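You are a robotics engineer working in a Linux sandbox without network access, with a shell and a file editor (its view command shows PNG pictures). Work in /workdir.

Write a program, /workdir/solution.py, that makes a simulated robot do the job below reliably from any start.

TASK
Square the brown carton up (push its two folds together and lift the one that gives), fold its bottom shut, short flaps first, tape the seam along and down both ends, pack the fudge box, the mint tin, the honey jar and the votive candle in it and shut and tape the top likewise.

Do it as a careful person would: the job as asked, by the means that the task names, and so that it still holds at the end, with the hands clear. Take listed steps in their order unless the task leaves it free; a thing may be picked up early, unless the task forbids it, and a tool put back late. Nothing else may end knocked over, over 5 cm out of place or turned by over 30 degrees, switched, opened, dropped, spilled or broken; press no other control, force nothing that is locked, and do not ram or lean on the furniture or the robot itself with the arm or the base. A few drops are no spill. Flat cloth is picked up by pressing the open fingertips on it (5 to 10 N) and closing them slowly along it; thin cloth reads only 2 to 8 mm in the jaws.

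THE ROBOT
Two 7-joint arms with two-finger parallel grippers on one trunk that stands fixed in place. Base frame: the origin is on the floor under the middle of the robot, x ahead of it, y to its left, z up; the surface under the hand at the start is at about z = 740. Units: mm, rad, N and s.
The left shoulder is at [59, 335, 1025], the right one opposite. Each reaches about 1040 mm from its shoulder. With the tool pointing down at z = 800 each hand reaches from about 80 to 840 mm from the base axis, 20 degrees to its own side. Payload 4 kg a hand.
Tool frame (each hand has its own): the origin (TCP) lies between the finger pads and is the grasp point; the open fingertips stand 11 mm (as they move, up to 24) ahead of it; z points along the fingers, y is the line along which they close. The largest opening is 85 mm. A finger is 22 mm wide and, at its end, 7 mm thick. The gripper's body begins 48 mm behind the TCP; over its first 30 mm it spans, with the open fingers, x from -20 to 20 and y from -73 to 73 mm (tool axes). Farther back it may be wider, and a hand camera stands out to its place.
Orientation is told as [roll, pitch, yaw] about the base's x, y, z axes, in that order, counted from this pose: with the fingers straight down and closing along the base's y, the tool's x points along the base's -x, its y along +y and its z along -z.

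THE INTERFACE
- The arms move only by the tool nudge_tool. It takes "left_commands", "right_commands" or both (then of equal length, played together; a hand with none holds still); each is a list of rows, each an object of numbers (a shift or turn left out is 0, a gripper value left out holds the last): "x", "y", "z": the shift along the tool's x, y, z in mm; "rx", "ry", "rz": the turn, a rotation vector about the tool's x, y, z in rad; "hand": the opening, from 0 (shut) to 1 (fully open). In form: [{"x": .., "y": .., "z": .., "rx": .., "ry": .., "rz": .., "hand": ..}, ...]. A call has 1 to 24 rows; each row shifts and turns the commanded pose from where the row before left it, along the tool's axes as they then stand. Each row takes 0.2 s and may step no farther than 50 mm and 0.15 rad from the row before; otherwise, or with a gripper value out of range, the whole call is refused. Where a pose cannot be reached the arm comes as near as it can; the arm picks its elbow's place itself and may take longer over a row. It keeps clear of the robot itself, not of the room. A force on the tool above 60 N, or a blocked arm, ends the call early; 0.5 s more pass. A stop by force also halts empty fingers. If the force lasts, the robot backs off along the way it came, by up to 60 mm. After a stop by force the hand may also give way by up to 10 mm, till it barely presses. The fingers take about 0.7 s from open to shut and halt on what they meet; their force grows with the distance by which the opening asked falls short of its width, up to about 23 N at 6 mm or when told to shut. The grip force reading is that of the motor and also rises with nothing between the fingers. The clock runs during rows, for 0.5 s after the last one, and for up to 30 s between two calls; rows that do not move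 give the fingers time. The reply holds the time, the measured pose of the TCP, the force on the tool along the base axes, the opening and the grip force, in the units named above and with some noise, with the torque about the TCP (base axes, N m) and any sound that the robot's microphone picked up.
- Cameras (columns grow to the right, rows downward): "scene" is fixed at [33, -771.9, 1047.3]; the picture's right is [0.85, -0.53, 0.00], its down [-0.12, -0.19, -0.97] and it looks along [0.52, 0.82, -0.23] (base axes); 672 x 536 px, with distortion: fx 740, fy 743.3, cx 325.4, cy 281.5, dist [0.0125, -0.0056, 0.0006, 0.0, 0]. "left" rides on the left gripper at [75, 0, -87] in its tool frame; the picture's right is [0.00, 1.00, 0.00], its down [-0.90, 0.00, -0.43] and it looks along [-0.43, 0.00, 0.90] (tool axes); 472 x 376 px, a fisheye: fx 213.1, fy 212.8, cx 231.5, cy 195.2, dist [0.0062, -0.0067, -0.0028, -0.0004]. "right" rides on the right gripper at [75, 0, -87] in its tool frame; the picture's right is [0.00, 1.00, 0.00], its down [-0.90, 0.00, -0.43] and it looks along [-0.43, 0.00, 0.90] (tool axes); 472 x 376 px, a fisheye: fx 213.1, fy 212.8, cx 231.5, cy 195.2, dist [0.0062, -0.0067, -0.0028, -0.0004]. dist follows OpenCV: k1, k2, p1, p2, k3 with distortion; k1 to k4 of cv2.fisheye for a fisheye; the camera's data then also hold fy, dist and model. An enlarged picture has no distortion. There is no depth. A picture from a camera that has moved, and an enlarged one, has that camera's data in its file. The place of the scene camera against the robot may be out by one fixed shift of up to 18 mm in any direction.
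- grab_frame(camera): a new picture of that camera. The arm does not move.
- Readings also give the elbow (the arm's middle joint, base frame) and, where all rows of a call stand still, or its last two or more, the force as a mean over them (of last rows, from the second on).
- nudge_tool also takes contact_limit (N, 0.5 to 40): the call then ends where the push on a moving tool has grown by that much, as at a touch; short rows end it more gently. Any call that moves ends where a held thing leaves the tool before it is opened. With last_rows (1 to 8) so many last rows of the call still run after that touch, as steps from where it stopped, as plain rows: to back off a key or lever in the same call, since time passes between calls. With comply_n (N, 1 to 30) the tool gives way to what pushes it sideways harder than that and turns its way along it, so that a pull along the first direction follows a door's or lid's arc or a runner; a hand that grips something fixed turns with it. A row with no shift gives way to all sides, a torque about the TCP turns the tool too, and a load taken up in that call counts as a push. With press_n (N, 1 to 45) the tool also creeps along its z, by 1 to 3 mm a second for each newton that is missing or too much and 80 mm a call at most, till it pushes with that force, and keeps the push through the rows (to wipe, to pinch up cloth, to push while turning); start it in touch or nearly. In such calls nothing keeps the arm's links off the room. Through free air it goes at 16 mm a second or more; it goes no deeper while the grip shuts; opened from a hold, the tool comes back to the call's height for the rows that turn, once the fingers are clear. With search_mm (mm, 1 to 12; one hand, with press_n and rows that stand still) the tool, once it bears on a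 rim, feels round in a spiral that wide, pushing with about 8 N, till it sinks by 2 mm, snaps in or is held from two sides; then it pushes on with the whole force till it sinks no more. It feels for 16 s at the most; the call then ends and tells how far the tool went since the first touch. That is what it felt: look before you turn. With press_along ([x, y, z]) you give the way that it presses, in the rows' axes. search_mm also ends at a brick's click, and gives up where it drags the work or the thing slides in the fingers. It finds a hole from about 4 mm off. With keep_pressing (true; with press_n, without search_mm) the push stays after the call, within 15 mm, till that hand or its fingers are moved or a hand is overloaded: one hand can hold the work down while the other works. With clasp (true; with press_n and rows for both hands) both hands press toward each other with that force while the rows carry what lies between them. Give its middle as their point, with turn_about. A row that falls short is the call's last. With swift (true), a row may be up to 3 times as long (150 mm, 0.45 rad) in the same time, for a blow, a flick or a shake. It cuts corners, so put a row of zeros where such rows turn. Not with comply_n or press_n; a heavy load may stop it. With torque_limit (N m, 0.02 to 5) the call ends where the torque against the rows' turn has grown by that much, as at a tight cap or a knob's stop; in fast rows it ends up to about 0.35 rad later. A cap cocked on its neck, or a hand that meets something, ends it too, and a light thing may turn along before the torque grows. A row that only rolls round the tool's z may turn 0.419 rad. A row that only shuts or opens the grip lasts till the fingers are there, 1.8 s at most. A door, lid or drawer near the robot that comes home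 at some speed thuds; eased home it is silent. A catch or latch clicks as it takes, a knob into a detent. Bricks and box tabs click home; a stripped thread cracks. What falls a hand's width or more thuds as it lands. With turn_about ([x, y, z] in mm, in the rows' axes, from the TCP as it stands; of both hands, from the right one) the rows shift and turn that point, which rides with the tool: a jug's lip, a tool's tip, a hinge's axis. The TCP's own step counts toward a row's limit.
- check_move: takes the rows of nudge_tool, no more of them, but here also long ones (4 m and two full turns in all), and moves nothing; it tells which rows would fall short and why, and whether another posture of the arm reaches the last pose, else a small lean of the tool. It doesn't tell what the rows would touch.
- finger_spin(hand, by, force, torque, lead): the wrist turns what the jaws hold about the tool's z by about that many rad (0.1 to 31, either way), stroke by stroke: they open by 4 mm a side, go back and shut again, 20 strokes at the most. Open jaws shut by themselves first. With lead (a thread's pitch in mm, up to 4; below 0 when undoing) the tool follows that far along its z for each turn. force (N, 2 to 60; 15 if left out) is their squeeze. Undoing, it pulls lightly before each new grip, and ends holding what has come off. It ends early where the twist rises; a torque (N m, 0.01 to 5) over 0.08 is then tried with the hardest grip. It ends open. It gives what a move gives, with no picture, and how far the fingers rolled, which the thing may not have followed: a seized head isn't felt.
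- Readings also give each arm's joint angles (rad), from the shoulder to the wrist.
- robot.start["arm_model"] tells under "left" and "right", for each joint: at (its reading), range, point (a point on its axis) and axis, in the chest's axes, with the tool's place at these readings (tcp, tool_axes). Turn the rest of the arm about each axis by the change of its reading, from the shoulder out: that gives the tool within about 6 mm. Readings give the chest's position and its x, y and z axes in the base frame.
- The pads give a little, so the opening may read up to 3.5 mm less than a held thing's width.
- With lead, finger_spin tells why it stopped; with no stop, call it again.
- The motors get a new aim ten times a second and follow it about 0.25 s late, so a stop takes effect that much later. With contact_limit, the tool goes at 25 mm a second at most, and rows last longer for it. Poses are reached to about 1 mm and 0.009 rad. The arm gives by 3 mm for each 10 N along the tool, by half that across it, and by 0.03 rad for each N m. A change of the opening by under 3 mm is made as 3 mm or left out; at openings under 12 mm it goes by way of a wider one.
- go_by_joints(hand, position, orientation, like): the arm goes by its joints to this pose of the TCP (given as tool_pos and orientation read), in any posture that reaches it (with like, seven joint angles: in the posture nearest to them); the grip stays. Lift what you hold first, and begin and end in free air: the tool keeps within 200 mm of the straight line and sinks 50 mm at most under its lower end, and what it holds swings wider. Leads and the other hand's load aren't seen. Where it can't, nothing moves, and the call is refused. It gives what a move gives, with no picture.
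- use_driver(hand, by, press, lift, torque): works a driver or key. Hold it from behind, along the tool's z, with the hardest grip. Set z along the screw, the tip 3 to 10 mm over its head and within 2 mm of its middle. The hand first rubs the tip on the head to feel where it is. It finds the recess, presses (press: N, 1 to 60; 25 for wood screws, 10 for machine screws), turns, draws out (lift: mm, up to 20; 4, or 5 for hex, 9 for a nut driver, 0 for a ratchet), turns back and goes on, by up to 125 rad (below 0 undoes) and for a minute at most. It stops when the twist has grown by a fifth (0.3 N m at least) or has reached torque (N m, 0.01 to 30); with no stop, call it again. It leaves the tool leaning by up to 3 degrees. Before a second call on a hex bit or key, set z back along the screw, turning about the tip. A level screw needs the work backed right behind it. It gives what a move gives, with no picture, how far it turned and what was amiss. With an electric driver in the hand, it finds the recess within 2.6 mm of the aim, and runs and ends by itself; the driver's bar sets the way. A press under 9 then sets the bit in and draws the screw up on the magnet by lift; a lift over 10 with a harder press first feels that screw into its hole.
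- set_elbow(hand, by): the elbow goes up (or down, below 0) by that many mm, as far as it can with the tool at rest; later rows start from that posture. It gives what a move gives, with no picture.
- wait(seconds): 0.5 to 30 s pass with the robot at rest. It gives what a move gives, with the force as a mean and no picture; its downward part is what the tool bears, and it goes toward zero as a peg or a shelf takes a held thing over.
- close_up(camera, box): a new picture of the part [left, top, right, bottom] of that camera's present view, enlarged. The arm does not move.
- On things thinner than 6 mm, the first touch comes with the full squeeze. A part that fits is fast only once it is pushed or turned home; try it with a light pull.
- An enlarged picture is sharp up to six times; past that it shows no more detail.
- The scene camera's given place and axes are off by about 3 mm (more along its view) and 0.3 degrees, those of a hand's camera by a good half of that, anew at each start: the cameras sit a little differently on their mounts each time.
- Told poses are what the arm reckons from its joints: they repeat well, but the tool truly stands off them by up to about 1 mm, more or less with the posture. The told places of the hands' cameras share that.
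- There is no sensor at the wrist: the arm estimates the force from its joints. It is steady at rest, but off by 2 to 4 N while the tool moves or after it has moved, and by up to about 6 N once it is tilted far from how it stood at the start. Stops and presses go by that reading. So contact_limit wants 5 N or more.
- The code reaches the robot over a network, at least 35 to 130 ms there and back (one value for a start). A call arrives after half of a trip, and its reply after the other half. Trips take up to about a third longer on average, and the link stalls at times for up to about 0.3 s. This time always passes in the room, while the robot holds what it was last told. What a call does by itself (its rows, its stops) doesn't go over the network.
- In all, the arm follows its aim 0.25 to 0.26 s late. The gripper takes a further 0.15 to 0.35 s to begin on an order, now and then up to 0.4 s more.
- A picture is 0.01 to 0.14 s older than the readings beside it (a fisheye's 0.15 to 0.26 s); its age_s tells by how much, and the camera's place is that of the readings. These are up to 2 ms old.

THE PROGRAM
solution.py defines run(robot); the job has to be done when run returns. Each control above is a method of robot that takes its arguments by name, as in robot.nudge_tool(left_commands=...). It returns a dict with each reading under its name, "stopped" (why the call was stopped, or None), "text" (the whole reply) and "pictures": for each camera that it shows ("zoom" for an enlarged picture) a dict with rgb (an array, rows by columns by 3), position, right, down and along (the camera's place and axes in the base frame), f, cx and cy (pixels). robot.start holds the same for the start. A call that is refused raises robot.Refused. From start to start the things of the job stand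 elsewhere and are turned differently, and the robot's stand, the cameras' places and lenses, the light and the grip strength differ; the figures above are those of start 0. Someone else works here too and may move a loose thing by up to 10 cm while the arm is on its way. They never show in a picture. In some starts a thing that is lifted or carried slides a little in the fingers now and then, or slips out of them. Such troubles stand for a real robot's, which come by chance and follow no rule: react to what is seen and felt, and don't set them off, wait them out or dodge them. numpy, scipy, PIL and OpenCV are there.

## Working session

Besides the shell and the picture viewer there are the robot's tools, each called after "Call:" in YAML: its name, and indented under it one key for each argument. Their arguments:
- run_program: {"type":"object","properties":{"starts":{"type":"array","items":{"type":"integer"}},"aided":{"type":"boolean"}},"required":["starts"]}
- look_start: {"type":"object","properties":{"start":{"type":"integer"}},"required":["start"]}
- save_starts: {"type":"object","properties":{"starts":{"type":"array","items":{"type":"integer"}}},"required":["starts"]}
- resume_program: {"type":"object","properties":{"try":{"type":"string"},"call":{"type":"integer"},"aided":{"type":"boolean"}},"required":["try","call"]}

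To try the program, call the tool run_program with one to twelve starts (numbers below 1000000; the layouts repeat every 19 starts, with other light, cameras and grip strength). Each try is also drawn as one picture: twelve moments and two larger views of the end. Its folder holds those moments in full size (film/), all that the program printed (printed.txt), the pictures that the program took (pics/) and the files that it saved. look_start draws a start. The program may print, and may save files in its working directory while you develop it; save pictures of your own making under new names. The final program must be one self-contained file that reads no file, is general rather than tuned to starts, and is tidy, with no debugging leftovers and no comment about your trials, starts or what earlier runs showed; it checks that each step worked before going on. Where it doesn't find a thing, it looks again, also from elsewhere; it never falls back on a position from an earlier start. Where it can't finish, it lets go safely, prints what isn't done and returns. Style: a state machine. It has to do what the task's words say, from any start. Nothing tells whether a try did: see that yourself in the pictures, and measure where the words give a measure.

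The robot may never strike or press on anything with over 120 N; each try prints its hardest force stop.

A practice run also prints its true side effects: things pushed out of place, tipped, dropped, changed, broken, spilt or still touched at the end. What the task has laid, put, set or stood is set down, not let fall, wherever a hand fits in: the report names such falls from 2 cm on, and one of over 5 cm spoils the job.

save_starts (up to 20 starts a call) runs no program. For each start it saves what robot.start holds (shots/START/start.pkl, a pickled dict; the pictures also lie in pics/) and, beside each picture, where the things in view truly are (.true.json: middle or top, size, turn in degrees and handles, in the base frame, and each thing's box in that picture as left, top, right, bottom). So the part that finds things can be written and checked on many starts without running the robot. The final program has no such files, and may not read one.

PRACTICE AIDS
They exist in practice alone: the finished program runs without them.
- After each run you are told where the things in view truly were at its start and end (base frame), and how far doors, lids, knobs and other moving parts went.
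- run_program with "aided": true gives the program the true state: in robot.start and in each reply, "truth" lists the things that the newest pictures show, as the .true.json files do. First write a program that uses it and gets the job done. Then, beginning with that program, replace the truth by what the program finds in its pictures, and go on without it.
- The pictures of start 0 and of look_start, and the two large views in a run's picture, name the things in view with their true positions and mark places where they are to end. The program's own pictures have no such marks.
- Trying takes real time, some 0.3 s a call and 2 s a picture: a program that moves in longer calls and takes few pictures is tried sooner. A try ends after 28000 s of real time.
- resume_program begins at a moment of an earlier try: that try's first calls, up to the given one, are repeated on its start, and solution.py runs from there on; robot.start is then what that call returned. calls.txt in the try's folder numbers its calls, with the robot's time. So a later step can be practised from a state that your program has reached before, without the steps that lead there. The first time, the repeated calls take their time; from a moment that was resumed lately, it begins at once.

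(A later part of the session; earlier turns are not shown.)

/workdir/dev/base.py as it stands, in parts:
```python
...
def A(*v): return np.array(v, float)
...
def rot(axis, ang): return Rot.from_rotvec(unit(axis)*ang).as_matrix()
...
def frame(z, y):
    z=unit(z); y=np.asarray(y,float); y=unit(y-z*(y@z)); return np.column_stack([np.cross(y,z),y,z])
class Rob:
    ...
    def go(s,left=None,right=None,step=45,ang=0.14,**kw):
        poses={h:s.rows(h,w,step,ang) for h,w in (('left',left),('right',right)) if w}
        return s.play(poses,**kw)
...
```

```bash
cd /workdir; ls runs/002_start2 runs/002_start2/*/; cat runs/002_start2/calls.txt | cut -c1-300; grep -v "^{" runs/002_start2/printed.txt | cut -c1-400
```

```text
runs/002_start2:
calls.txt
film
film.png
pics
printed.txt
solution.py

runs/002_start2/film/:
00_0s.png
01_0s.png
02_0s.png
03_5s.png
04_5s.png
05_5s.png
06_5s.png
07_5s.png
08_5s.png
09_8s.png
10_8s.png
11_8s.png

runs/002_start2/pics/:
000_left.json
000_left.png
000_right.json
000_right.png
000_scene.json
000_scene.png
002_right.json
002_right.png
003_zoom.json
003_zoom.png
005_right.json
005_right.png
006_zoom.json
006_zoom.png
007_zoom.json
007_zoom.png
009_zoom.json
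009_zoom.png
010_zoom.json
010_zoom.png
011_zoom.json
011_zoom.png
013_right.json
013_right.png
014_zoom.json
014_zoom.png
1 2.0 s nudge_tool
2 2.1 s grab_frame
3 2.2 s close_up
4 4.7 s nudge_tool
5 4.8 s grab_frame
6 4.9 s close_up
7 5.1 s close_up
8 5.2 s close_up
9 5.3 s close_up
10 5.5 s close_up
11 7.8 s nudge_tool
12 7.9 s grab_frame
13 8.1 s close_up
time_s: 2.0
left_tool_pos: [453.4, 76.2, 1080.1]
left_orientation: [0.002, 0.002, 0.0]
left_ft_force: [-1.4, -1.1, 0.7]
left_ft_torque: [0.06, -0.32, -0.04]
left_width: 85.2
left_gripper_force: 0.1
left_joint angles: [0.353, 0.403, -0.346, 1.267, 0.134, 1.496, 2.459]
left_elbow: [214.9, 279.0, 1413.0]
right_tool_pos: [560.8, -200.6, 999.4]
right_orientation: [-0.007, -0.501, -0.002]
right_ft_force: [-1.0, 0.5, -0.2]
right_ft_torque: [-0.2, -0.1, -0.15]
right_width: 85.2
right_gripper_force: 0.1
right_joint angles: [1.185, 0.396, 1.126, 1.88, -0.457, 0.62, -3.014]
right_elbow: [131.1, -177.9, 1410.9]
right joints allow a turn about the tool's z of: [0.698, -6.283]
chest position: [0.0, -0.0, 1024.8]
chest axes: [[1.0, 0.0, 0.0], [0.0, 1.0, 0.0001], [0.0, -0.0001, 1.0]]
dict_keys(['stopped', 'text', 'time_s', 'left_tool_pos', 'left_orientation', 'left_ft_force', 'left_ft_torque', 'left_width', 'left_gripper_force', 'left_joint angles', 'left_elbow', 'right_tool_pos', 'right_orientation', 'right_ft_force', 'right_ft_torque', 'right_width', 'right_gripper_force', 'right_joint angles', 'right_elbow', "right joints allow a turn about the tool's z of", 'chest position
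 left t 2.0 pos [453.4, 76.2, 1080.1] err [ 0.  -0.1 -0.3] aerr [ 0.  0. -0.] F [-1.4, -1.1, 0.7] w 85.2 q [0.353, 0.403, -0.346, 1.267, 0.134, 1.496, 2.459]
 right t 2.0 pos [560.8, -200.6, 999.4] err [ 0.8 -0.6 -0.6] aerr [-0.01 -0.   -0.01] F [-1.0, 0.5, -0.2] w 85.2 q [1.185, 0.396, 1.126, 1.88, -0.457, 0.62, -3.014]
taken
1.85 times; it has an f, cx and cy of its own {'position': array([ 452.7, -199.2, 1040.2]), 'right': array([ 0.,  1., -0.]), 'down': array([0.59, 0.  , 0.81]), 'along': array([ 0.81, -0.  , -0.59]), 'f': 393.6, 'cx': 223.0, 'cy': 371.9, 'age_s': 0.255}
 left t 4.7 pos [453.5, 76.3, 1080.5] err [0.1 0.  0.1] aerr [0. 0. 0.] F [-1.7, -0.7, 0.0] w 85.2 q [0.353, 0.401, -0.346, 1.269, 0.134, 1.494, 2.459]
 right t 4.7 pos [499.7, -560.6, 929.5] err [-0.3 -0.6 -0.5] aerr [ 0. -0.  0.] F [-0.5, 0.8, -1.2] w 85.2 q [0.045, 0.663, 0.902, 1.534, -0.546, 1.21, -2.189]
 left t 7.8 pos [453.4, 76.2, 1080.5] err [ 0.  -0.1  0.1] aerr [0. 0. 0.] F [-1.3, -0.5, 0.4] w 85.2 q [0.353, 0.401, -0.346, 1.267, 0.134, 1.494, 2.459]
 right t 7.8 pos [587.6, -663.4, 870.7] err [-32.4  36.6  20.7] aerr [-0.   -0.13 -0.  ] F [-1.1, 1.2, -1.8] w 85.2 q [-0.415, 1.314, 0.808, 0.195, -0.572, 1.995, -2.529]
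```

```bash
cd /workdir; cat > dev/mont.py <<'EOF'
import sys
from PIL import Image, ImageDraw
# usage: mont.py out cols maxw files...
out=sys.argv[1]; cols=int(sys.argv[2]); w=int(sys.argv[3]); fs=sys.argv[4:]
ims=[Image.open(f).convert('RGB') for f in fs]
ims=[im.resize((w,int(im.size[1]*w/im.size[0])),Image.LANCZOS) for im in ims]
rows=[ims[i:i+cols] for i in range(0,len(ims),cols)]
hs=[max(i.size[1] for i in r) for r in rows]
o=Image.new('RGB',(w*cols,sum(hs))); y=0; k=0
d=ImageDraw.Draw(o)
for r,h in zip(rows,hs):
    for j,im in enumerate(r):
        o.paste(im,(j*w,y)); d.text((j*w+3,y+3),fs[k].split('/')[-1],fill=(255,255,0)); k+=1
    y+=h
o.save(out)
EOF
P=runs/002_start2/pics; python3 dev/mont.py pics/m.png 3 620 $P/003_zoom.png $P/010_zoom.png $P/006_zoom.png $P/007_zoom.png $P/009_zoom.png $P/011_zoom.png $P/005_right.png $P/013_right.png $P/014_zoom.png; python3 -c "
from PIL import Image
import glob
for f in sorted(glob.glob('$P/*.png')): print(f, Image.open(f).size)"
```

```text
runs/002_start2/pics/000_left.png (472, 376)
runs/002_start2/pics/000_right.png (472, 376)
runs/002_start2/pics/000_scene.png (672, 536)
runs/002_start2/pics/002_right.png (472, 376)
runs/002_start2/pics/003_zoom.png (472, 472)
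runs/002_start2/pics/005_right.png (472, 376)
runs/002_start2/pics/006_zoom.png (472, 472)
runs/002_start2/pics/007_zoom.png (672, 538)
runs/002_start2/pics/009_zoom.png (672, 538)
runs/002_start2/pics/010_zoom.png (672, 538)
runs/002_start2/pics/011_zoom.png (672, 538)
runs/002_start2/pics/013_right.png (472, 376)
runs/002_start2/pics/014_zoom.png (472, 472)
```

View /workdir/pics/m.png

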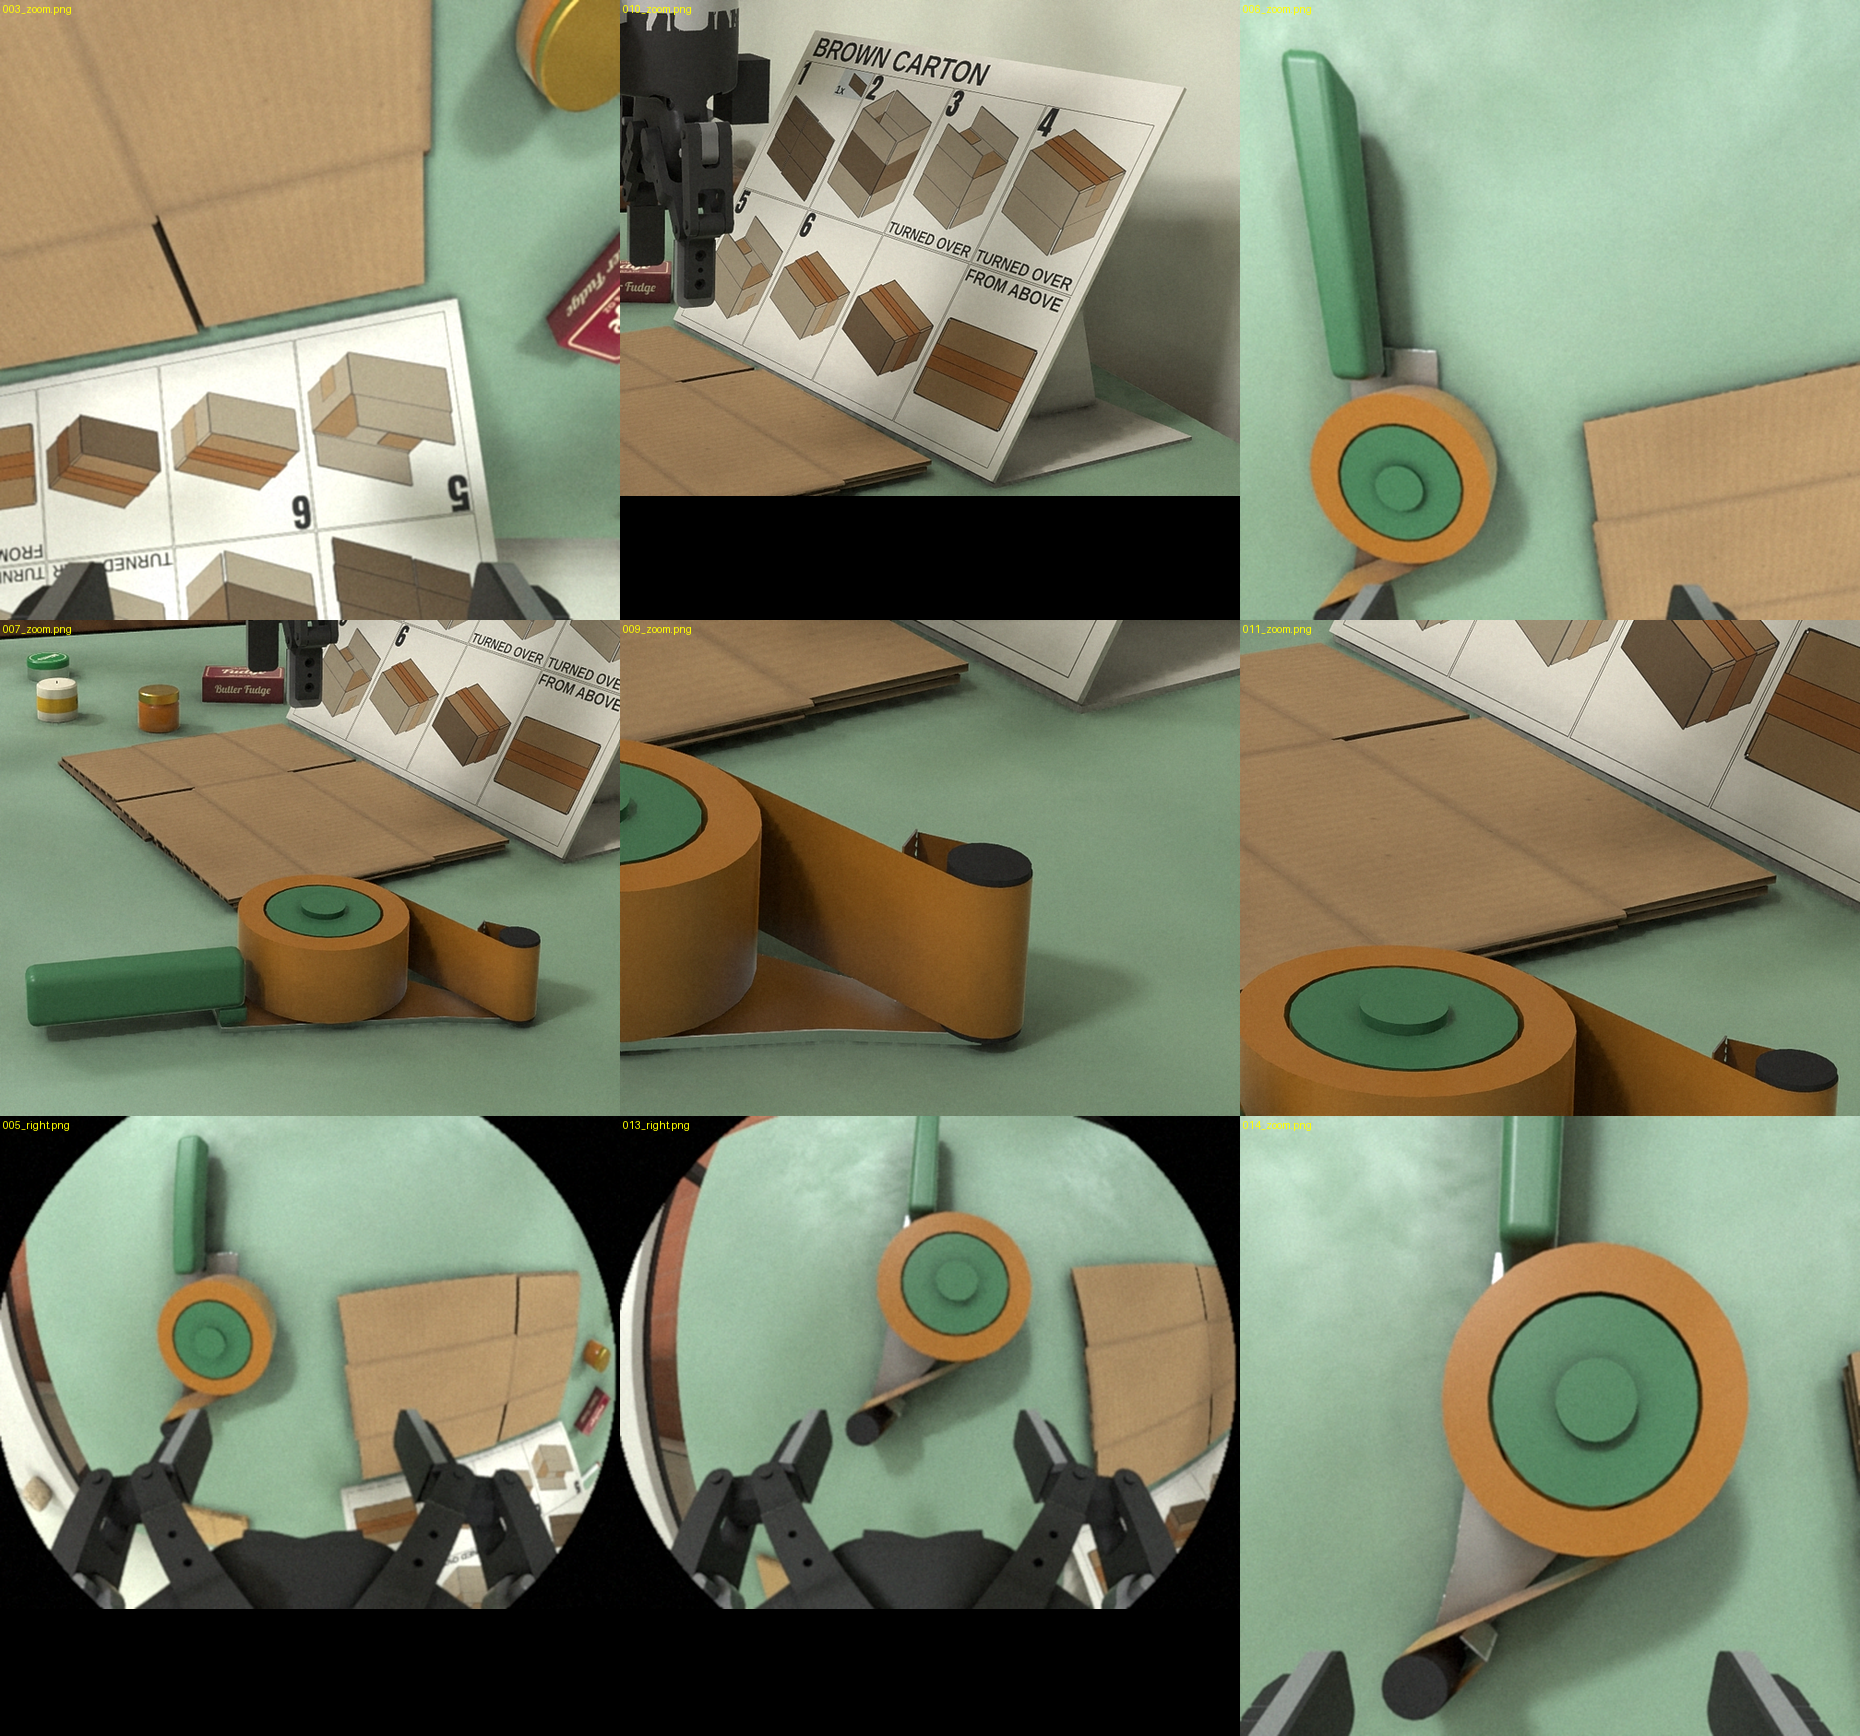

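```bash
cd /workdir; cat > dev/cam.py <<'EOF'
import json, numpy as np, cv2
from PIL import Image
def load(path):
    d=json.load(open(path.replace('.png','.json')))
    for k in ('position','right','down','along'): d[k]=np.array(d[k],float)
    d['rgb']=np.array(Image.open(path).convert('RGB')); return d
def project(pic,P):
    P=np.asarray(P,float); d=P-pic['position']
    x,y,z=d@pic['right'],d@pic['down'],d@pic['along']
    k=pic.get('dist'); m=pic.get('model'); fy=pic.get('fy',pic['f'])
    if m=='fisheye':
        r=np.hypot(x,y)+1e-9; t=np.arctan2(r,z); t2=t*t
        s=t*(1+t2*(k[0]+t2*(k[1]+t2*(k[2]+t2*k[3]))))/r; a,b=x*s,y*s
    else:
        z=np.maximum(z,1e-3); a,b=x/z,y/z
        if k is not None:
            r2=a*a+b*b; s=1+r2*(k[0]+r2*(k[1]+r2*k[4]))
            a,b=a*s+2*k[2]*a*b+k[3]*(r2+2*a*a), b*s+k[2]*(r2+2*b*b)+2*k[3]*a*b
    return np.stack([pic['cx']+pic['f']*a,pic['cy']+fy*b],-1)
def ray(pic,uv):
    uv=np.asarray(uv,float); a=(uv[...,0]-pic['cx'])/pic['f']; b=(uv[...,1]-pic['cy'])/pic.get('fy',pic['f'])
    k=pic.get('dist'); m=pic.get('model')
    if m=='fisheye':
        rd=np.hypot(a,b)+1e-9; t=rd.copy()
        for _ in range(8):
            t2=t*t; t=rd/(1+t2*(k[0]+t2*(k[1]+t2*(k[2]+t2*k[3]))))
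        x,y,z=a/rd*np.sin(t),b/rd*np.sin(t),np.cos(t)
    else:
        x,y=a,b
        if k is not None:
            for _ in range(8):
                r2=x*x+y*y; s=1+r2*(k[0]+r2*(k[1]+r2*k[4]))
                x,y=(a-2*k[2]*x*y-k[3]*(r2+2*x*x))/s,(b-k[2]*(r2+2*y*y)-2*k[3]*x*y)/s
        z=np.ones_like(x)
    v=x[...,None]*pic['right']+y[...,None]*pic['down']+z[...,None]*pic['along']
    return v/np.linalg.norm(v,axis=-1,keepdims=True)
def onz(pic,uv,z):
    v=ray(pic,uv); return pic['position']+v*((z-pic['position'][2])/v[...,2])[...,None]
def plane(pic,o,u,v,ur,vr,res=1.0):
    a=np.arange(ur[0],ur[1],res); b=np.arange(vr[0],vr[1],res)
    P=np.asarray(o,float)+a[None,:,None]*np.asarray(u,float)+b[:,None,None]*np.asarray(v,float)
    uv=project(pic,P).astype(np.float32)
    return cv2.remap(pic['rgb'],uv[...,0],uv[...,1],cv2.INTER_CUBIC)
def grid(im,ur,vr,res,step=20):
    im=im.copy()
    for a in np.arange(np.ceil(ur[0]/step)*step,ur[1],step):
        x=int(round((a-ur[0])/res)); ov=im.copy(); cv2.line(ov,(x,0),(x,im.shape[0]),(255,255,255),1); im=cv2.addWeighted(ov,.35,im,.65,0); cv2.putText(im,'%d'%a,(x+2,10),0,.35,(255,255,0))
    for a in np.arange(np.ceil(vr[0]/step)*step,vr[1],step):
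        y=int(round((a-vr[0])/res)); ov=im.copy(); cv2.line(ov,(0,y),(im.shape[1],y),(255,255,255),1); im=cv2.addWeighted(ov,.35,im,.65,0); cv2.putText(im,'%d'%a,(2,y-2),0,.35,(255,255,0))
    return im
EOF
cat > /tmp/a.py <<'EOF'
import sys; sys.path.insert(0,'dev')
from cam import *
P='runs/002_start2/pics/'
c=np.array([466,-649,0.]); a=np.radians(-3); u=np.array([np.cos(a),np.sin(a),0]); v=np.array([np.sin(a),-np.cos(a),0])
ims=[]
for f,z in (('014_zoom.png',795),('006_zoom.png',789)):
    p=load(P+f); print(p['position'])
    ur,vr=(-170,170),(-80,80)
    ims.append(grid(plane(p,c+[0,0,z],u,v,ur,vr,0.3),ur,vr,0.3))
Image.fromarray(np.vstack(ims)).save('pics/m.png')
EOF
python3 /tmp/a.py
```

```text
[ 548.8 -663.   979.4]
[ 424.2 -560.1 1016.9]
```

View /workdir/pics/m.png

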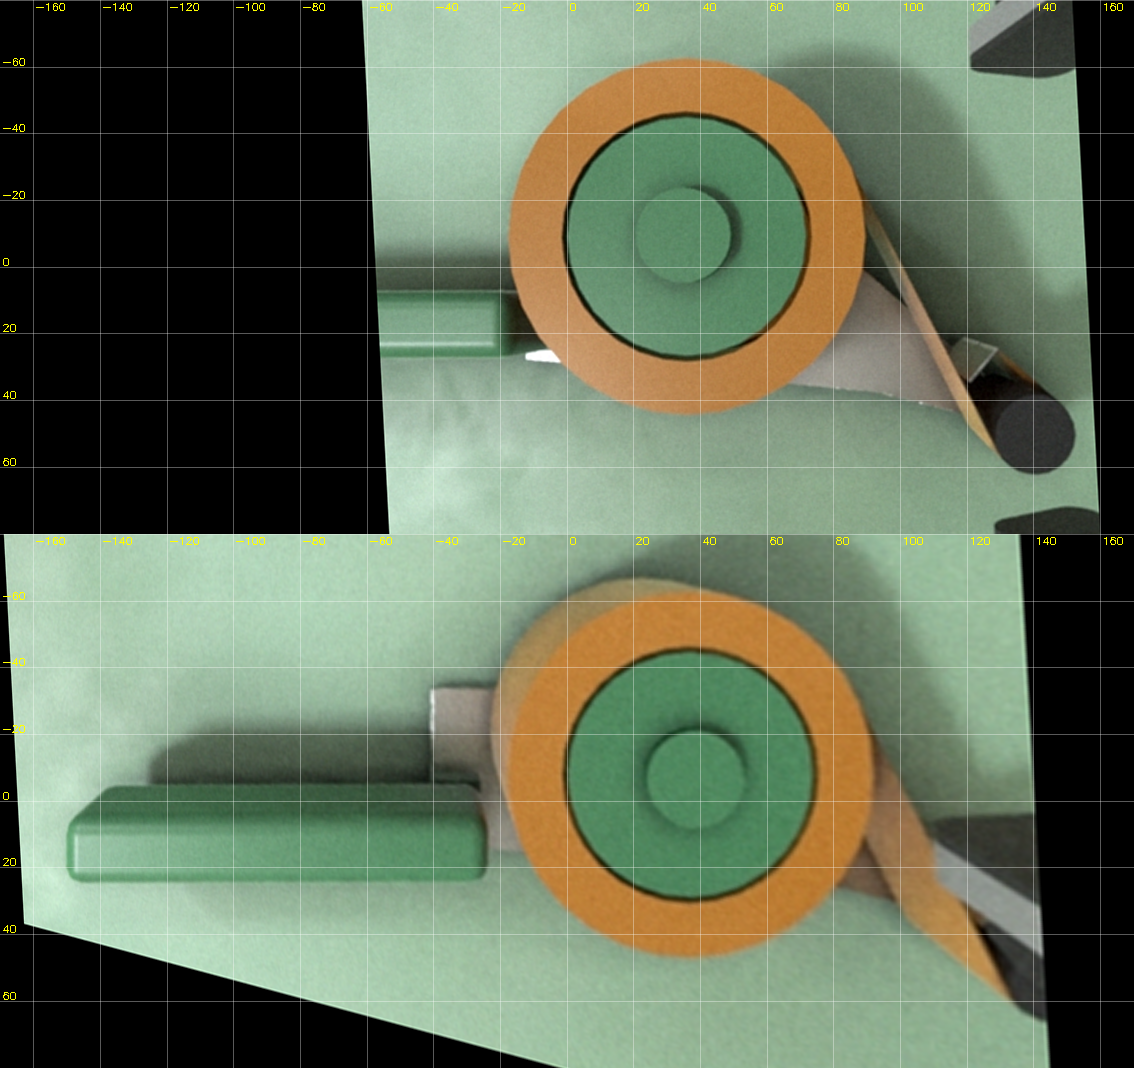

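```bash
cd /workdir; cat >> dev/base.py <<'EOF'
    def truth(s,cam='scene'):
        r=s.r.grab_frame(camera=cam) if cam else s.last
        t=r['truth']; t=t['things'] if isinstance(t,dict) else t
        return {x['name'].replace('brown carton ','').replace(' flap',''):x for x in t}
    def st(s,tag='',cam='scene'):
        T=s.truth(cam); c=T['brown carton']
        ang=' '.join('%s=%d'%(''.join(w[0] for w in n.split()),x['now']) for n,x in sorted(T.items()) if 'now' in x)
        L=s.last
        print(tag,'t=%.0f'%L['time_s'],c['centre'],c['yaw'],c['tilt'],ang,'FL',L['left_ft_force'],'FR',L['right_ft_force'],'eL',np.round(np.array(L['left_tool_pos'])-s.p['left'],1),'eR',np.round(np.array(L['right_tool_pos'])-s.p['right'],1))
        return T
Z=A(0,0,1)
def tip(w): return 11+math.sqrt(56.8**2-(37.06-(85-w)/2)**2)-43.04
def rad(d): return math.radians(d)
EOF
cat dev/base.py > solution.py; cat >> solution.py <<'EOF'
def run(robot):
    b=Rob(robot)
    T=b.truth(None); c=T['brown carton']; a=rad(c['yaw']+90)
    eu=A(math.cos(a),math.sin(a),0); ev=np.cross(Z,eu); o=A(*c['centre'][:2],740)
    P=lambda u,v,z:o+eu*u+ev*v+Z*z
    Rl=rot(eu,rad(-35))@frame(-Z,ev)
    Rr=frame(-Z,-eu)
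    print(Rl,Rr)
    L=lambda u,v,z:P(u,v,z)-Rl[:,2]*tip(0)
    Rt=lambda u,v,z:P(u,v,z)-Rr[:,2]*tip(68)
    b.go(left=[(L(0,130,120),Rl,0),(L(0,125,20),Rl)],right=[(Rt(0,-290,120),Rr,0.8),(Rt(0,-285,20),Rr)]); b.st('over')
    b.go(left=[(L(0,122,5.5),Rl)],right=[(Rt(0,-282,2),Rr)],step=10); b.st('down')
    b.go(left=[(L(0,114,5.5),Rl)],step=5); b.st('left in')
    for v in (-276,-273,-270,-268):
        b.go(right=[(Rt(0,v,2),Rr)],step=5); b.st('in %d'%v)
    last=2
    for th in (6,12,20,30,45,60,75,90,100):
        way=[]
        for t in np.linspace(last,th,4)[1:]:
            way.append((Rt(0,-110-149*math.cos(rad(t))-11+2,max(2,150*math.sin(rad(t))-5-min(t,20))),Rr))
        b.go(right=way,step=10); last=th; b.st('th %d'%th)
    b.go(right=[(b.p['right']-ev*100,Rr)],step=10); b.st('back')
    b.last=robot.wait(seconds=5); b.st('wait')
EOF
```

```text
(no output)
```

Call:
run_program:
  starts: [0]
  aided: true

```text
start 0: the program ran to its end; ended at 30 s after 36 calls; force stops 0; side effects: none; picture: runs/003_start0/film.png
truly, at the start (base frame, mm): brown carton middle [431.0, -118.0, 742.0], turned -86.0 degrees; fudge box middle [534.0, 71.0, 755.0], turned -25.0 degrees; brown carton inside top [386.0, -121.0, 818.0], turned -86.0 degrees; mint tin middle [408.0, 101.0, 752.0], turned 139.0 degrees; honey jar middle [459.0, 184.0, 761.0], turned -97.0 degrees; votive candle middle [539.0, 175.0, 759.0], turned -90.0 degrees; brown carton back top flap middle [530.0, -261.0, 751.0], turned to 0.0 degrees (shut 90.0, open 0.0); brown carton back wall middle [442.0, -268.0, 751.0], turned to 178.0 degrees (shut 90.0, open 0.0); brown carton right top flap middle [529.0, -296.0, 744.0], turned to -0.0 degrees (shut 90.0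, open 0.0); brown carton right wall middle [444.0, -303.0, 744.0], turned to 2.0 degrees (shut 90.0, open 0.0); brown carton front top flap middle [519.0, -112.0, 742.0], turned to 0.0 degrees (shut 90.0, open 0.0); brown carton left top flap middle [513.0, -77.0, 748.0], turned to 0.0 degrees (shut 90.0, open 0.0); brown carton left wall middle [428.0, -83.0, 748.0], turned to 2.0 degrees (shut 90.0, open 0.0); brown carton back bottom flap middle [353.0, -274.0, 751.0], turned to 0.0 degrees (shut 90.0, open 0.0); brown carton right bottom flap middle [360.0, -309.0, 744.0], turned to -0.0 degrees (shut 90.0, open 0.0); brown carton front bottom flap middle [342.0, -125.0, 742.0], turned to 0.0 degrees (shut 90.0, open 0.0)
truly, at the end (base frame, mm): brown carton middle [431.0, -118.0, 742.0], turned -86.0 degrees; fudge box middle [534.0, 71.0, 755.0], turned -25.0 degrees; brown carton inside top [386.0, -121.0, 818.0], turned -86.0 degrees; mint tin middle [408.0, 101.0, 752.0], turned 139.0 degrees; honey jar middle [459.0, 184.0, 761.0], turned -97.0 degrees; votive candle middle [539.0, 175.0, 759.0], turned -90.0 degrees; brown carton left wall middle [428.0, -83.0, 748.0], turned to 2.0 degrees (shut 90.0, open 0.0); brown carton left top flap middle [513.0, -77.0, 748.0], turned to 0.0 degrees (shut 90.0, open 0.0); brown carton left bottom flap middle [343.0, -89.0, 748.0], turned to 0.0 degrees (shut 90.0, open 0.0); brown carton front top flap middle [519.0, -112.0, 742.0], turned to 0.0 degrees (shut 90.0, open 0.0); brown carton front bottom flap middle [342.0, -125.0, 742.0], turned to 0.0 degrees (shut 90.0, open 0.0); brown carton back top flap middle [530.0, -261.0, 751.0], turned to 0.0 degrees (shut 90.0, open 0.0); brown carton back wall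 middle [442.0, -268.0, 751.0], turned to 178.0 degrees (shut 90.0, open 0.0); brown carton right top flap middle [529.0, -296.0, 744.0], turned to -0.0 degrees (shut 90.0, open 0.0); brown carton right wall middle [444.0, -303.0, 744.0], turned to 2.0 degrees (shut 90.0, open 0.0); brown carton back bottom flap middle [353.0, -274.0, 751.0], turned to 0.0 degrees (shut 90.0, open 0.0)
truly, parts that move: brown carton back top flap turns from 90 (shut) to 0 (open) degrees: 0 at the start, 0 to 0 on the way, 0 at the end; brown carton back wall turns from 90 (shut) to 0 (open) degrees: 178 at the start, 178 to 178 on the way, 178 at the end; brown carton right top flap turns from 90 (shut) to 0 (open) degrees: -0 at the start, -0 to -0 on the way, -0 at the end; brown carton right wall turns from 90 (shut) to 0 (open) degrees: 2 at the start, 2 to 2 on the way, 2 at the end; brown carton front top flap turns from 90 (shut) to 0 (open) degrees: 0 at the start, 0 to 0 on the way, 0 at the end; brown carton left top flap turns from 90 (shut) to 0 (open) degrees: 0 at the start, 0 to 0 on the way, 0 at the end; brown carton left wall turns from 90 (shut) to 0 (open) degrees: 2 at the start, 2 to 2 on the way, 2 at the end; brown carton back bottom flap turns from 90 (shut) to 0 (open) degrees: 0 at the start, 0 to 0 on the way, 0 at the end
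.   53.5 148. ]
in -273 t=6 [431.0, -118.0, 742.0] -86.0 0 bt=0 bw=178 fb=0 ft=0 lb=0 lt=0 lw=2 rb=0 rt=0 rw=2 FL [0.3, 3.0, -0.8] FR [-0.4, 0.2, -0.9] eL [ 0.3  1.4 33.2] eR [ 20.3  53.9 148.3]
in -270 t=7 [431.0, -118.0, 742.0] -86.0 0 bt=0 bw=178 fb=0 ft=0 lb=0 lt=0 lw=2 rb=0 rt=0 rw=2 FL [0.2, 3.2, -1.0] FR [1.2, -1.2, -0.2] eL [ 0.3  1.4 33.2] eR [ 22.1  53.2 148.6]
in -268 t=8 [431.0, -118.0, 742.0] -86.0 0 bt=0 bw=178 fb=0 ft=0 lb=0 lt=0 lw=2 rb=0 rt=0 rw=2 FL [0.3, 3.3, -0.9] FR [-1.5, -1.6, -0.7] eL [ 0.3  1.4 33.2] eR [ 23.1  52.7 148.4]
th 6 t=9 [431.0, -118.0, 742.0] -86.0 0 bt=0 bw=178 fb=0 ft=0 lb=0 lt=0 lw=2 rb=0 rt=0 rw=2 FL [0.3, 3.3, -1.0] FR [0.9, -1.2, -0.3] eL [ 0.3  1.4 33.2] eR [ 23.9  52.7 148.7]
th 12 t=10 [431.0, -118.0, 742.0] -86.0 0 bt=0 bw=178 fb=0 ft=0 lb=0 lt=0 lw=2 rb=0 rt=0 rw=2 FL [0.1, 3.1, -1.0] FR [0.8, 1.5, -1.2] eL [ 0.3  1.4 33.3] eR [ 24.1  52.7 148.2]
th 20 t=12 [431.0, -118.0, 742.0] -86.0 0 bt=0 bw=178 fb=0 ft=0 lb=0 lt=0 lw=2 rb=0 rt=0 rw=2 FL [0.2, 3.2, -0.9] FR [1.4, 1.1, -2.0] eL [ 0.3  1.4 33.2] eR [ 27.8  52.4 148. ]
th 30 t=13 [431.0, -118.0, 742.0] -86.0 0 bt=0 bw=178 fb=0 ft=0 lb=0 lt=0 lw=2 rb=0 rt=0 rw=2 FL [0.1, 3.2, -1.0] FR [0.1, 1.5, 0.4] eL [ 0.3  1.5 33.3] eR [ 32.3  51.2 148.2]
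th 45 t=15 [431.0, -118.0, 742.0] -86.0 0 bb=0 bt=0 bw=178 fb=0 ft=0 lb=0 lt=0 lw=2 rt=0 rw=2 FL [0.2, 3.1, -0.9] FR [0.5, -0.1, 1.8] eL [ 0.3  1.4 33.3] eR [ 44.5  49.3 148.3]
th 60 t=17 [431.0, -118.0, 742.0] -86.0 0 bb=0 bt=0 bw=178 fb=0 ft=0 lb=0 lt=0 lw=2 rt=0 rw=2 FL [0.1, 3.2, -0.9] FR [1.6, -0.8, -1.4] eL [ 0.3  1.4 33.3] eR [ 58.   47.8 147.2]
th 75 t=18 [431.0, -118.0, 742.0] -86.0 0 bb=0 bt=0 bw=178 fb=0 ft=0 lb=0 lt=0 lw=2 rt=0 rw=2 FL [0.2, 3.2, -0.8] FR [1.6, -0.8, -1.3] eL [ 0.3  1.4 33.2] eR [ 60.4  11.9 132.3]
th 90 t=19 [431.0, -118.0, 742.0] -86.0 0 bb=0 bt=0 bw=178 fb=0 ft=0 lb=0 lt=0 lw=2 rt=0 rw=2 FL [0.1, 3.2, -0.9] FR [0.0, 1.2, -0.2] eL [ 0.3  1.4 33.3] eR [ 78.8   8.1 132.7]
th 100 t=21 [431.0, -118.0, 742.0] -86.0 0 bb=0 bt=0 bw=178 fb=0 ft=0 lb=0 lt=0 lw=2 rt=0 rw=2 FL [0.1, 3.0, -0.9] FR [-0.1, 0.7, 0.6] eL [ 0.3  1.4 33.2] eR [ 91.7   5.3 132.7]
back t=24 [431.0, -118.0, 742.0] -86.0 0 bb=0 bt=0 bw=178 fb=0 ft=0 lb=0 lt=0 lw=2 rt=0 rw=2 FL [0.2, 3.1, -0.8] FR [2.0, 2.4, -1.2] eL [ 0.2  1.4 33.2] eR [ 45.9  24.8 132.2]
wait t=30 [431.0, -118.0, 742.0] -86.0 0 bb=0 bt=0 bw=178 fb=0 ft=0 lb=0 lt=0 lw=2 rt=0 rw=2 FL [0.0, 3.1, -0.9] FR [2.0, 2.5, -1.2] eL [ 0.3  1.4 33.2] eR [ 46.   24.9 132.3]
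```

```bash
cd /workdir; cat $(ls -d runs/* | tail -1)/printed.txt
```

```text
[[-1.   -0.06  0.04]
 [-0.07  0.82 -0.57]
 [-0.   -0.57 -0.82]] [[ 0.07 -1.   -0.  ]
 [-1.   -0.07 -0.  ]
 [ 0.    0.   -1.  ]]
over t=3 [431.0, -118.0, 742.0] -86.0 0 bt=0 bw=178 fb=0 ft=0 lb=0 lt=0 lw=2 rb=0 rt=0 rw=2 FL [1.6, 2.3, -0.3] FR [2.0, 0.8, -0.1] eL [ 0.3  1.  32.8] eR [ 15.   54.4 148.8]
down t=4 [431.0, -118.0, 742.0] -86.0 0 bt=0 bw=178 fb=0 ft=0 lb=0 lt=0 lw=2 rb=0 rt=0 rw=2 FL [0.5, 2.0, 0.5] FR [0.3, 0.9, 0.9] eL [-0.5  1.2 32.8] eR [ 16.   53.7 148.5]
left in t=5 [431.0, -118.0, 742.0] -86.0 0 bt=0 bw=178 fb=0 ft=0 lb=0 lt=0 lw=2 rb=0 rt=0 rw=2 FL [0.4, 3.3, -1.0] FR [0.5, 0.8, 0.9] eL [ 0.4  1.4 33.3] eR [ 16.   53.8 148.6]
in -276 t=6 [431.0, -118.0, 742.0] -86.0 0 bt=0 bw=178 fb=0 ft=0 lb=0 lt=0 lw=2 rb=0 rt=0 rw=2 FL [0.3, 3.1, -0.9] FR [0.3, 0.4, -0.7] eL [ 0.3  1.4 33.2] eR [ 19.   53.5 148. ]
in -273 t=6 [431.0, -118.0, 742.0] -86.0 0 bt=0 bw=178 fb=0 ft=0 lb=0 lt=0 lw=2 rb=0 rt=0 rw=2 FL [0.3, 3.0, -0.8] FR [-0.4, 0.2, -0.9] eL [ 0.3  1.4 33.2] eR [ 20.3  53.9 148.3]
in -270 t=7 [431.0, -118.0, 742.0] -86.0 0 bt=0 bw=178 fb=0 ft=0 lb=0 lt=0 lw=2 rb=0 rt=0 rw=2 FL [0.2, 3.2, -1.0] FR [1.2, -1.2, -0.2] eL [ 0.3  1.4 33.2] eR [ 22.1  53.2 148.6]
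in -268 t=8 [431.0, -118.0, 742.0] -86.0 0 bt=0 bw=178 fb=0 ft=0 lb=0 lt=0 lw=2 rb=0 rt=0 rw=2 FL [0.3, 3.3, -0.9] FR [-1.5, -1.6, -0.7] eL [ 0.3  1.4 33.2] eR [ 23.1  52.7 148.4]
th 6 t=9 [431.0, -118.0, 742.0] -86.0 0 bt=0 bw=178 fb=0 ft=0 lb=0 lt=0 lw=2 rb=0 rt=0 rw=2 FL [0.3, 3.3, -1.0] FR [0.9, -1.2, -0.3] eL [ 0.3  1.4 33.2] eR [ 23.9  52.7 148.7]
th 12 t=10 [431.0, -118.0, 742.0] -86.0 0 bt=0 bw=178 fb=0 ft=0 lb=0 lt=0 lw=2 rb=0 rt=0 rw=2 FL [0.1, 3.1, -1.0] FR [0.8, 1.5, -1.2] eL [ 0.3  1.4 33.3] eR [ 24.1  52.7 148.2]
th 20 t=12 [431.0, -118.0, 742.0] -86.0 0 bt=0 bw=178 fb=0 ft=0 lb=0 lt=0 lw=2 rb=0 rt=0 rw=2 FL [0.2, 3.2, -0.9] FR [1.4, 1.1, -2.0] eL [ 0.3  1.4 33.2] eR [ 27.8  52.4 148. ]
th 30 t=13 [431.0, -118.0, 742.0] -86.0 0 bt=0 bw=178 fb=0 ft=0 lb=0 lt=0 lw=2 rb=0 rt=0 rw=2 FL [0.1, 3.2, -1.0] FR [0.1, 1.5, 0.4] eL [ 0.3  1.5 33.3] eR [ 32.3  51.2 148.2]
th 45 t=15 [431.0, -118.0, 742.0] -86.0 0 bb=0 bt=0 bw=178 fb=0 ft=0 lb=0 lt=0 lw=2 rt=0 rw=2 FL [0.2, 3.1, -0.9] FR [0.5, -0.1, 1.8] eL [ 0.3  1.4 33.3] eR [ 44.5  49.3 148.3]
th 60 t=17 [431.0, -118.0, 742.0] -86.0 0 bb=0 bt=0 bw=178 fb=0 ft=0 lb=0 lt=0 lw=2 rt=0 rw=2 FL [0.1, 3.2, -0.9] FR [1.6, -0.8, -1.4] eL [ 0.3  1.4 33.3] eR [ 58.   47.8 147.2]
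th 75 t=18 [431.0, -118.0, 742.0] -86.0 0 bb=0 bt=0 bw=178 fb=0 ft=0 lb=0 lt=0 lw=2 rt=0 rw=2 FL [0.2, 3.2, -0.8] FR [1.6, -0.8, -1.3] eL [ 0.3  1.4 33.2] eR [ 60.4  11.9 132.3]
th 90 t=19 [431.0, -118.0, 742.0] -86.0 0 bb=0 bt=0 bw=178 fb=0 ft=0 lb=0 lt=0 lw=2 rt=0 rw=2 FL [0.1, 3.2, -0.9] FR [0.0, 1.2, -0.2] eL [ 0.3  1.4 33.3] eR [ 78.8   8.1 132.7]
th 100 t=21 [431.0, -118.0, 742.0] -86.0 0 bb=0 bt=0 bw=178 fb=0 ft=0 lb=0 lt=0 lw=2 rt=0 rw=2 FL [0.1, 3.0, -0.9] FR [-0.1, 0.7, 0.6] eL [ 0.3  1.4 33.2] eR [ 91.7   5.3 132.7]
back t=24 [431.0, -118.0, 742.0] -86.0 0 bb=0 bt=0 bw=178 fb=0 ft=0 lb=0 lt=0 lw=2 rt=0 rw=2 FL [0.2, 3.1, -0.8] FR [2.0, 2.4, -1.2] eL [ 0.2  1.4 33.2] eR [ 45.9  24.8 132.2]
wait t=30 [431.0, -118.0, 742.0] -86.0 0 bb=0 bt=0 bw=178 fb=0 ft=0 lb=0 lt=0 lw=2 rt=0 rw=2 FL [0.0, 3.1, -0.9] FR [2.0, 2.5, -1.2] eL [ 0.3  1.4 33.2] eR [ 46.   24.9 132.3]
```

View /workdir/runs/003_start0/film.png

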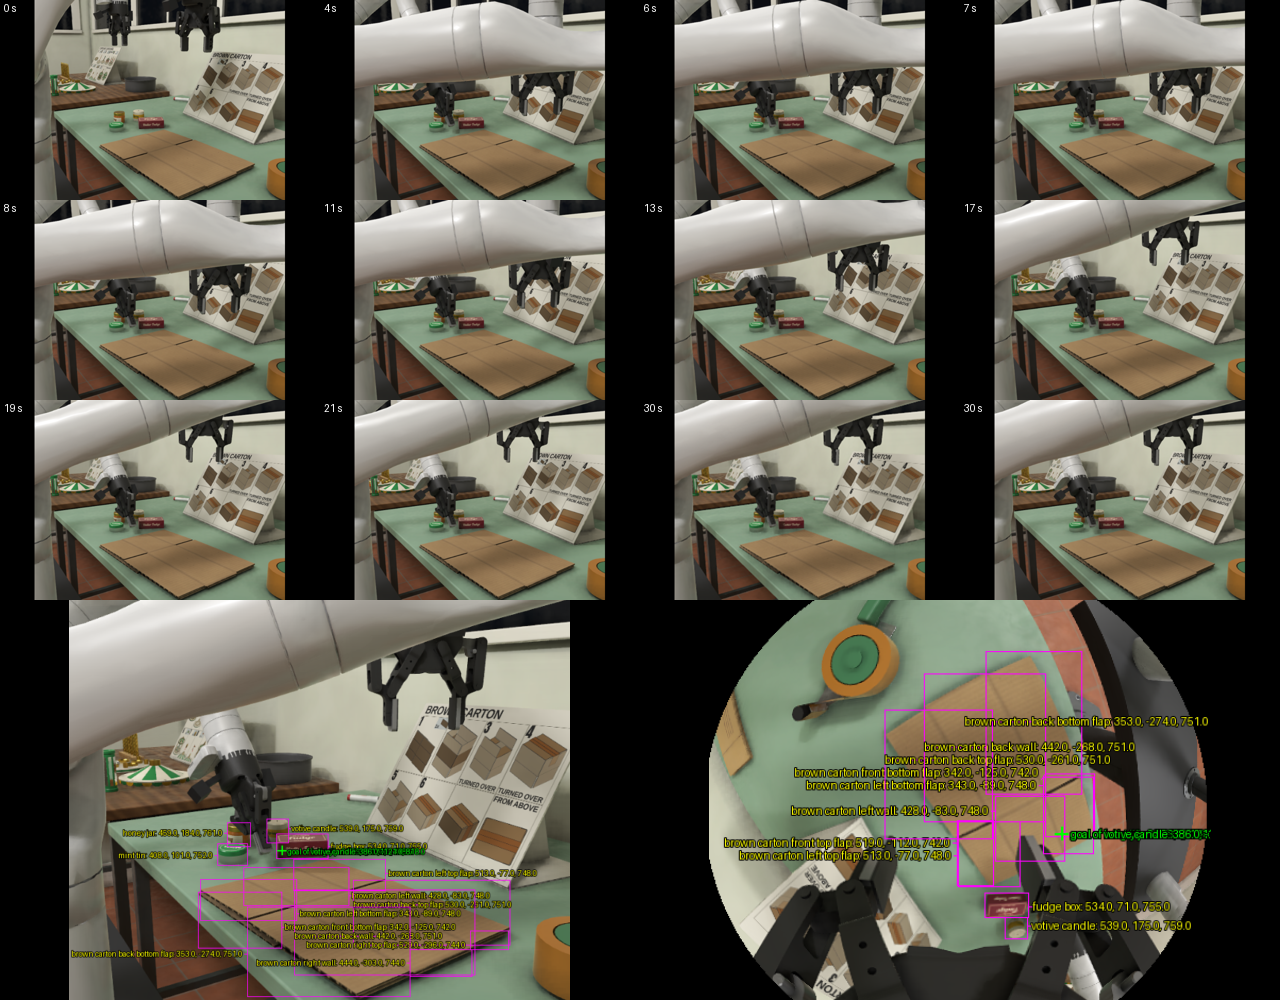

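```bash
cd /workdir; head -5 runs/003_start0/calls.txt
```

```text
1 2.7 s nudge_tool
2 2.7 s grab_frame
3 3.7 s nudge_tool
4 3.7 s grab_frame
5 4.7 s nudge_tool
```

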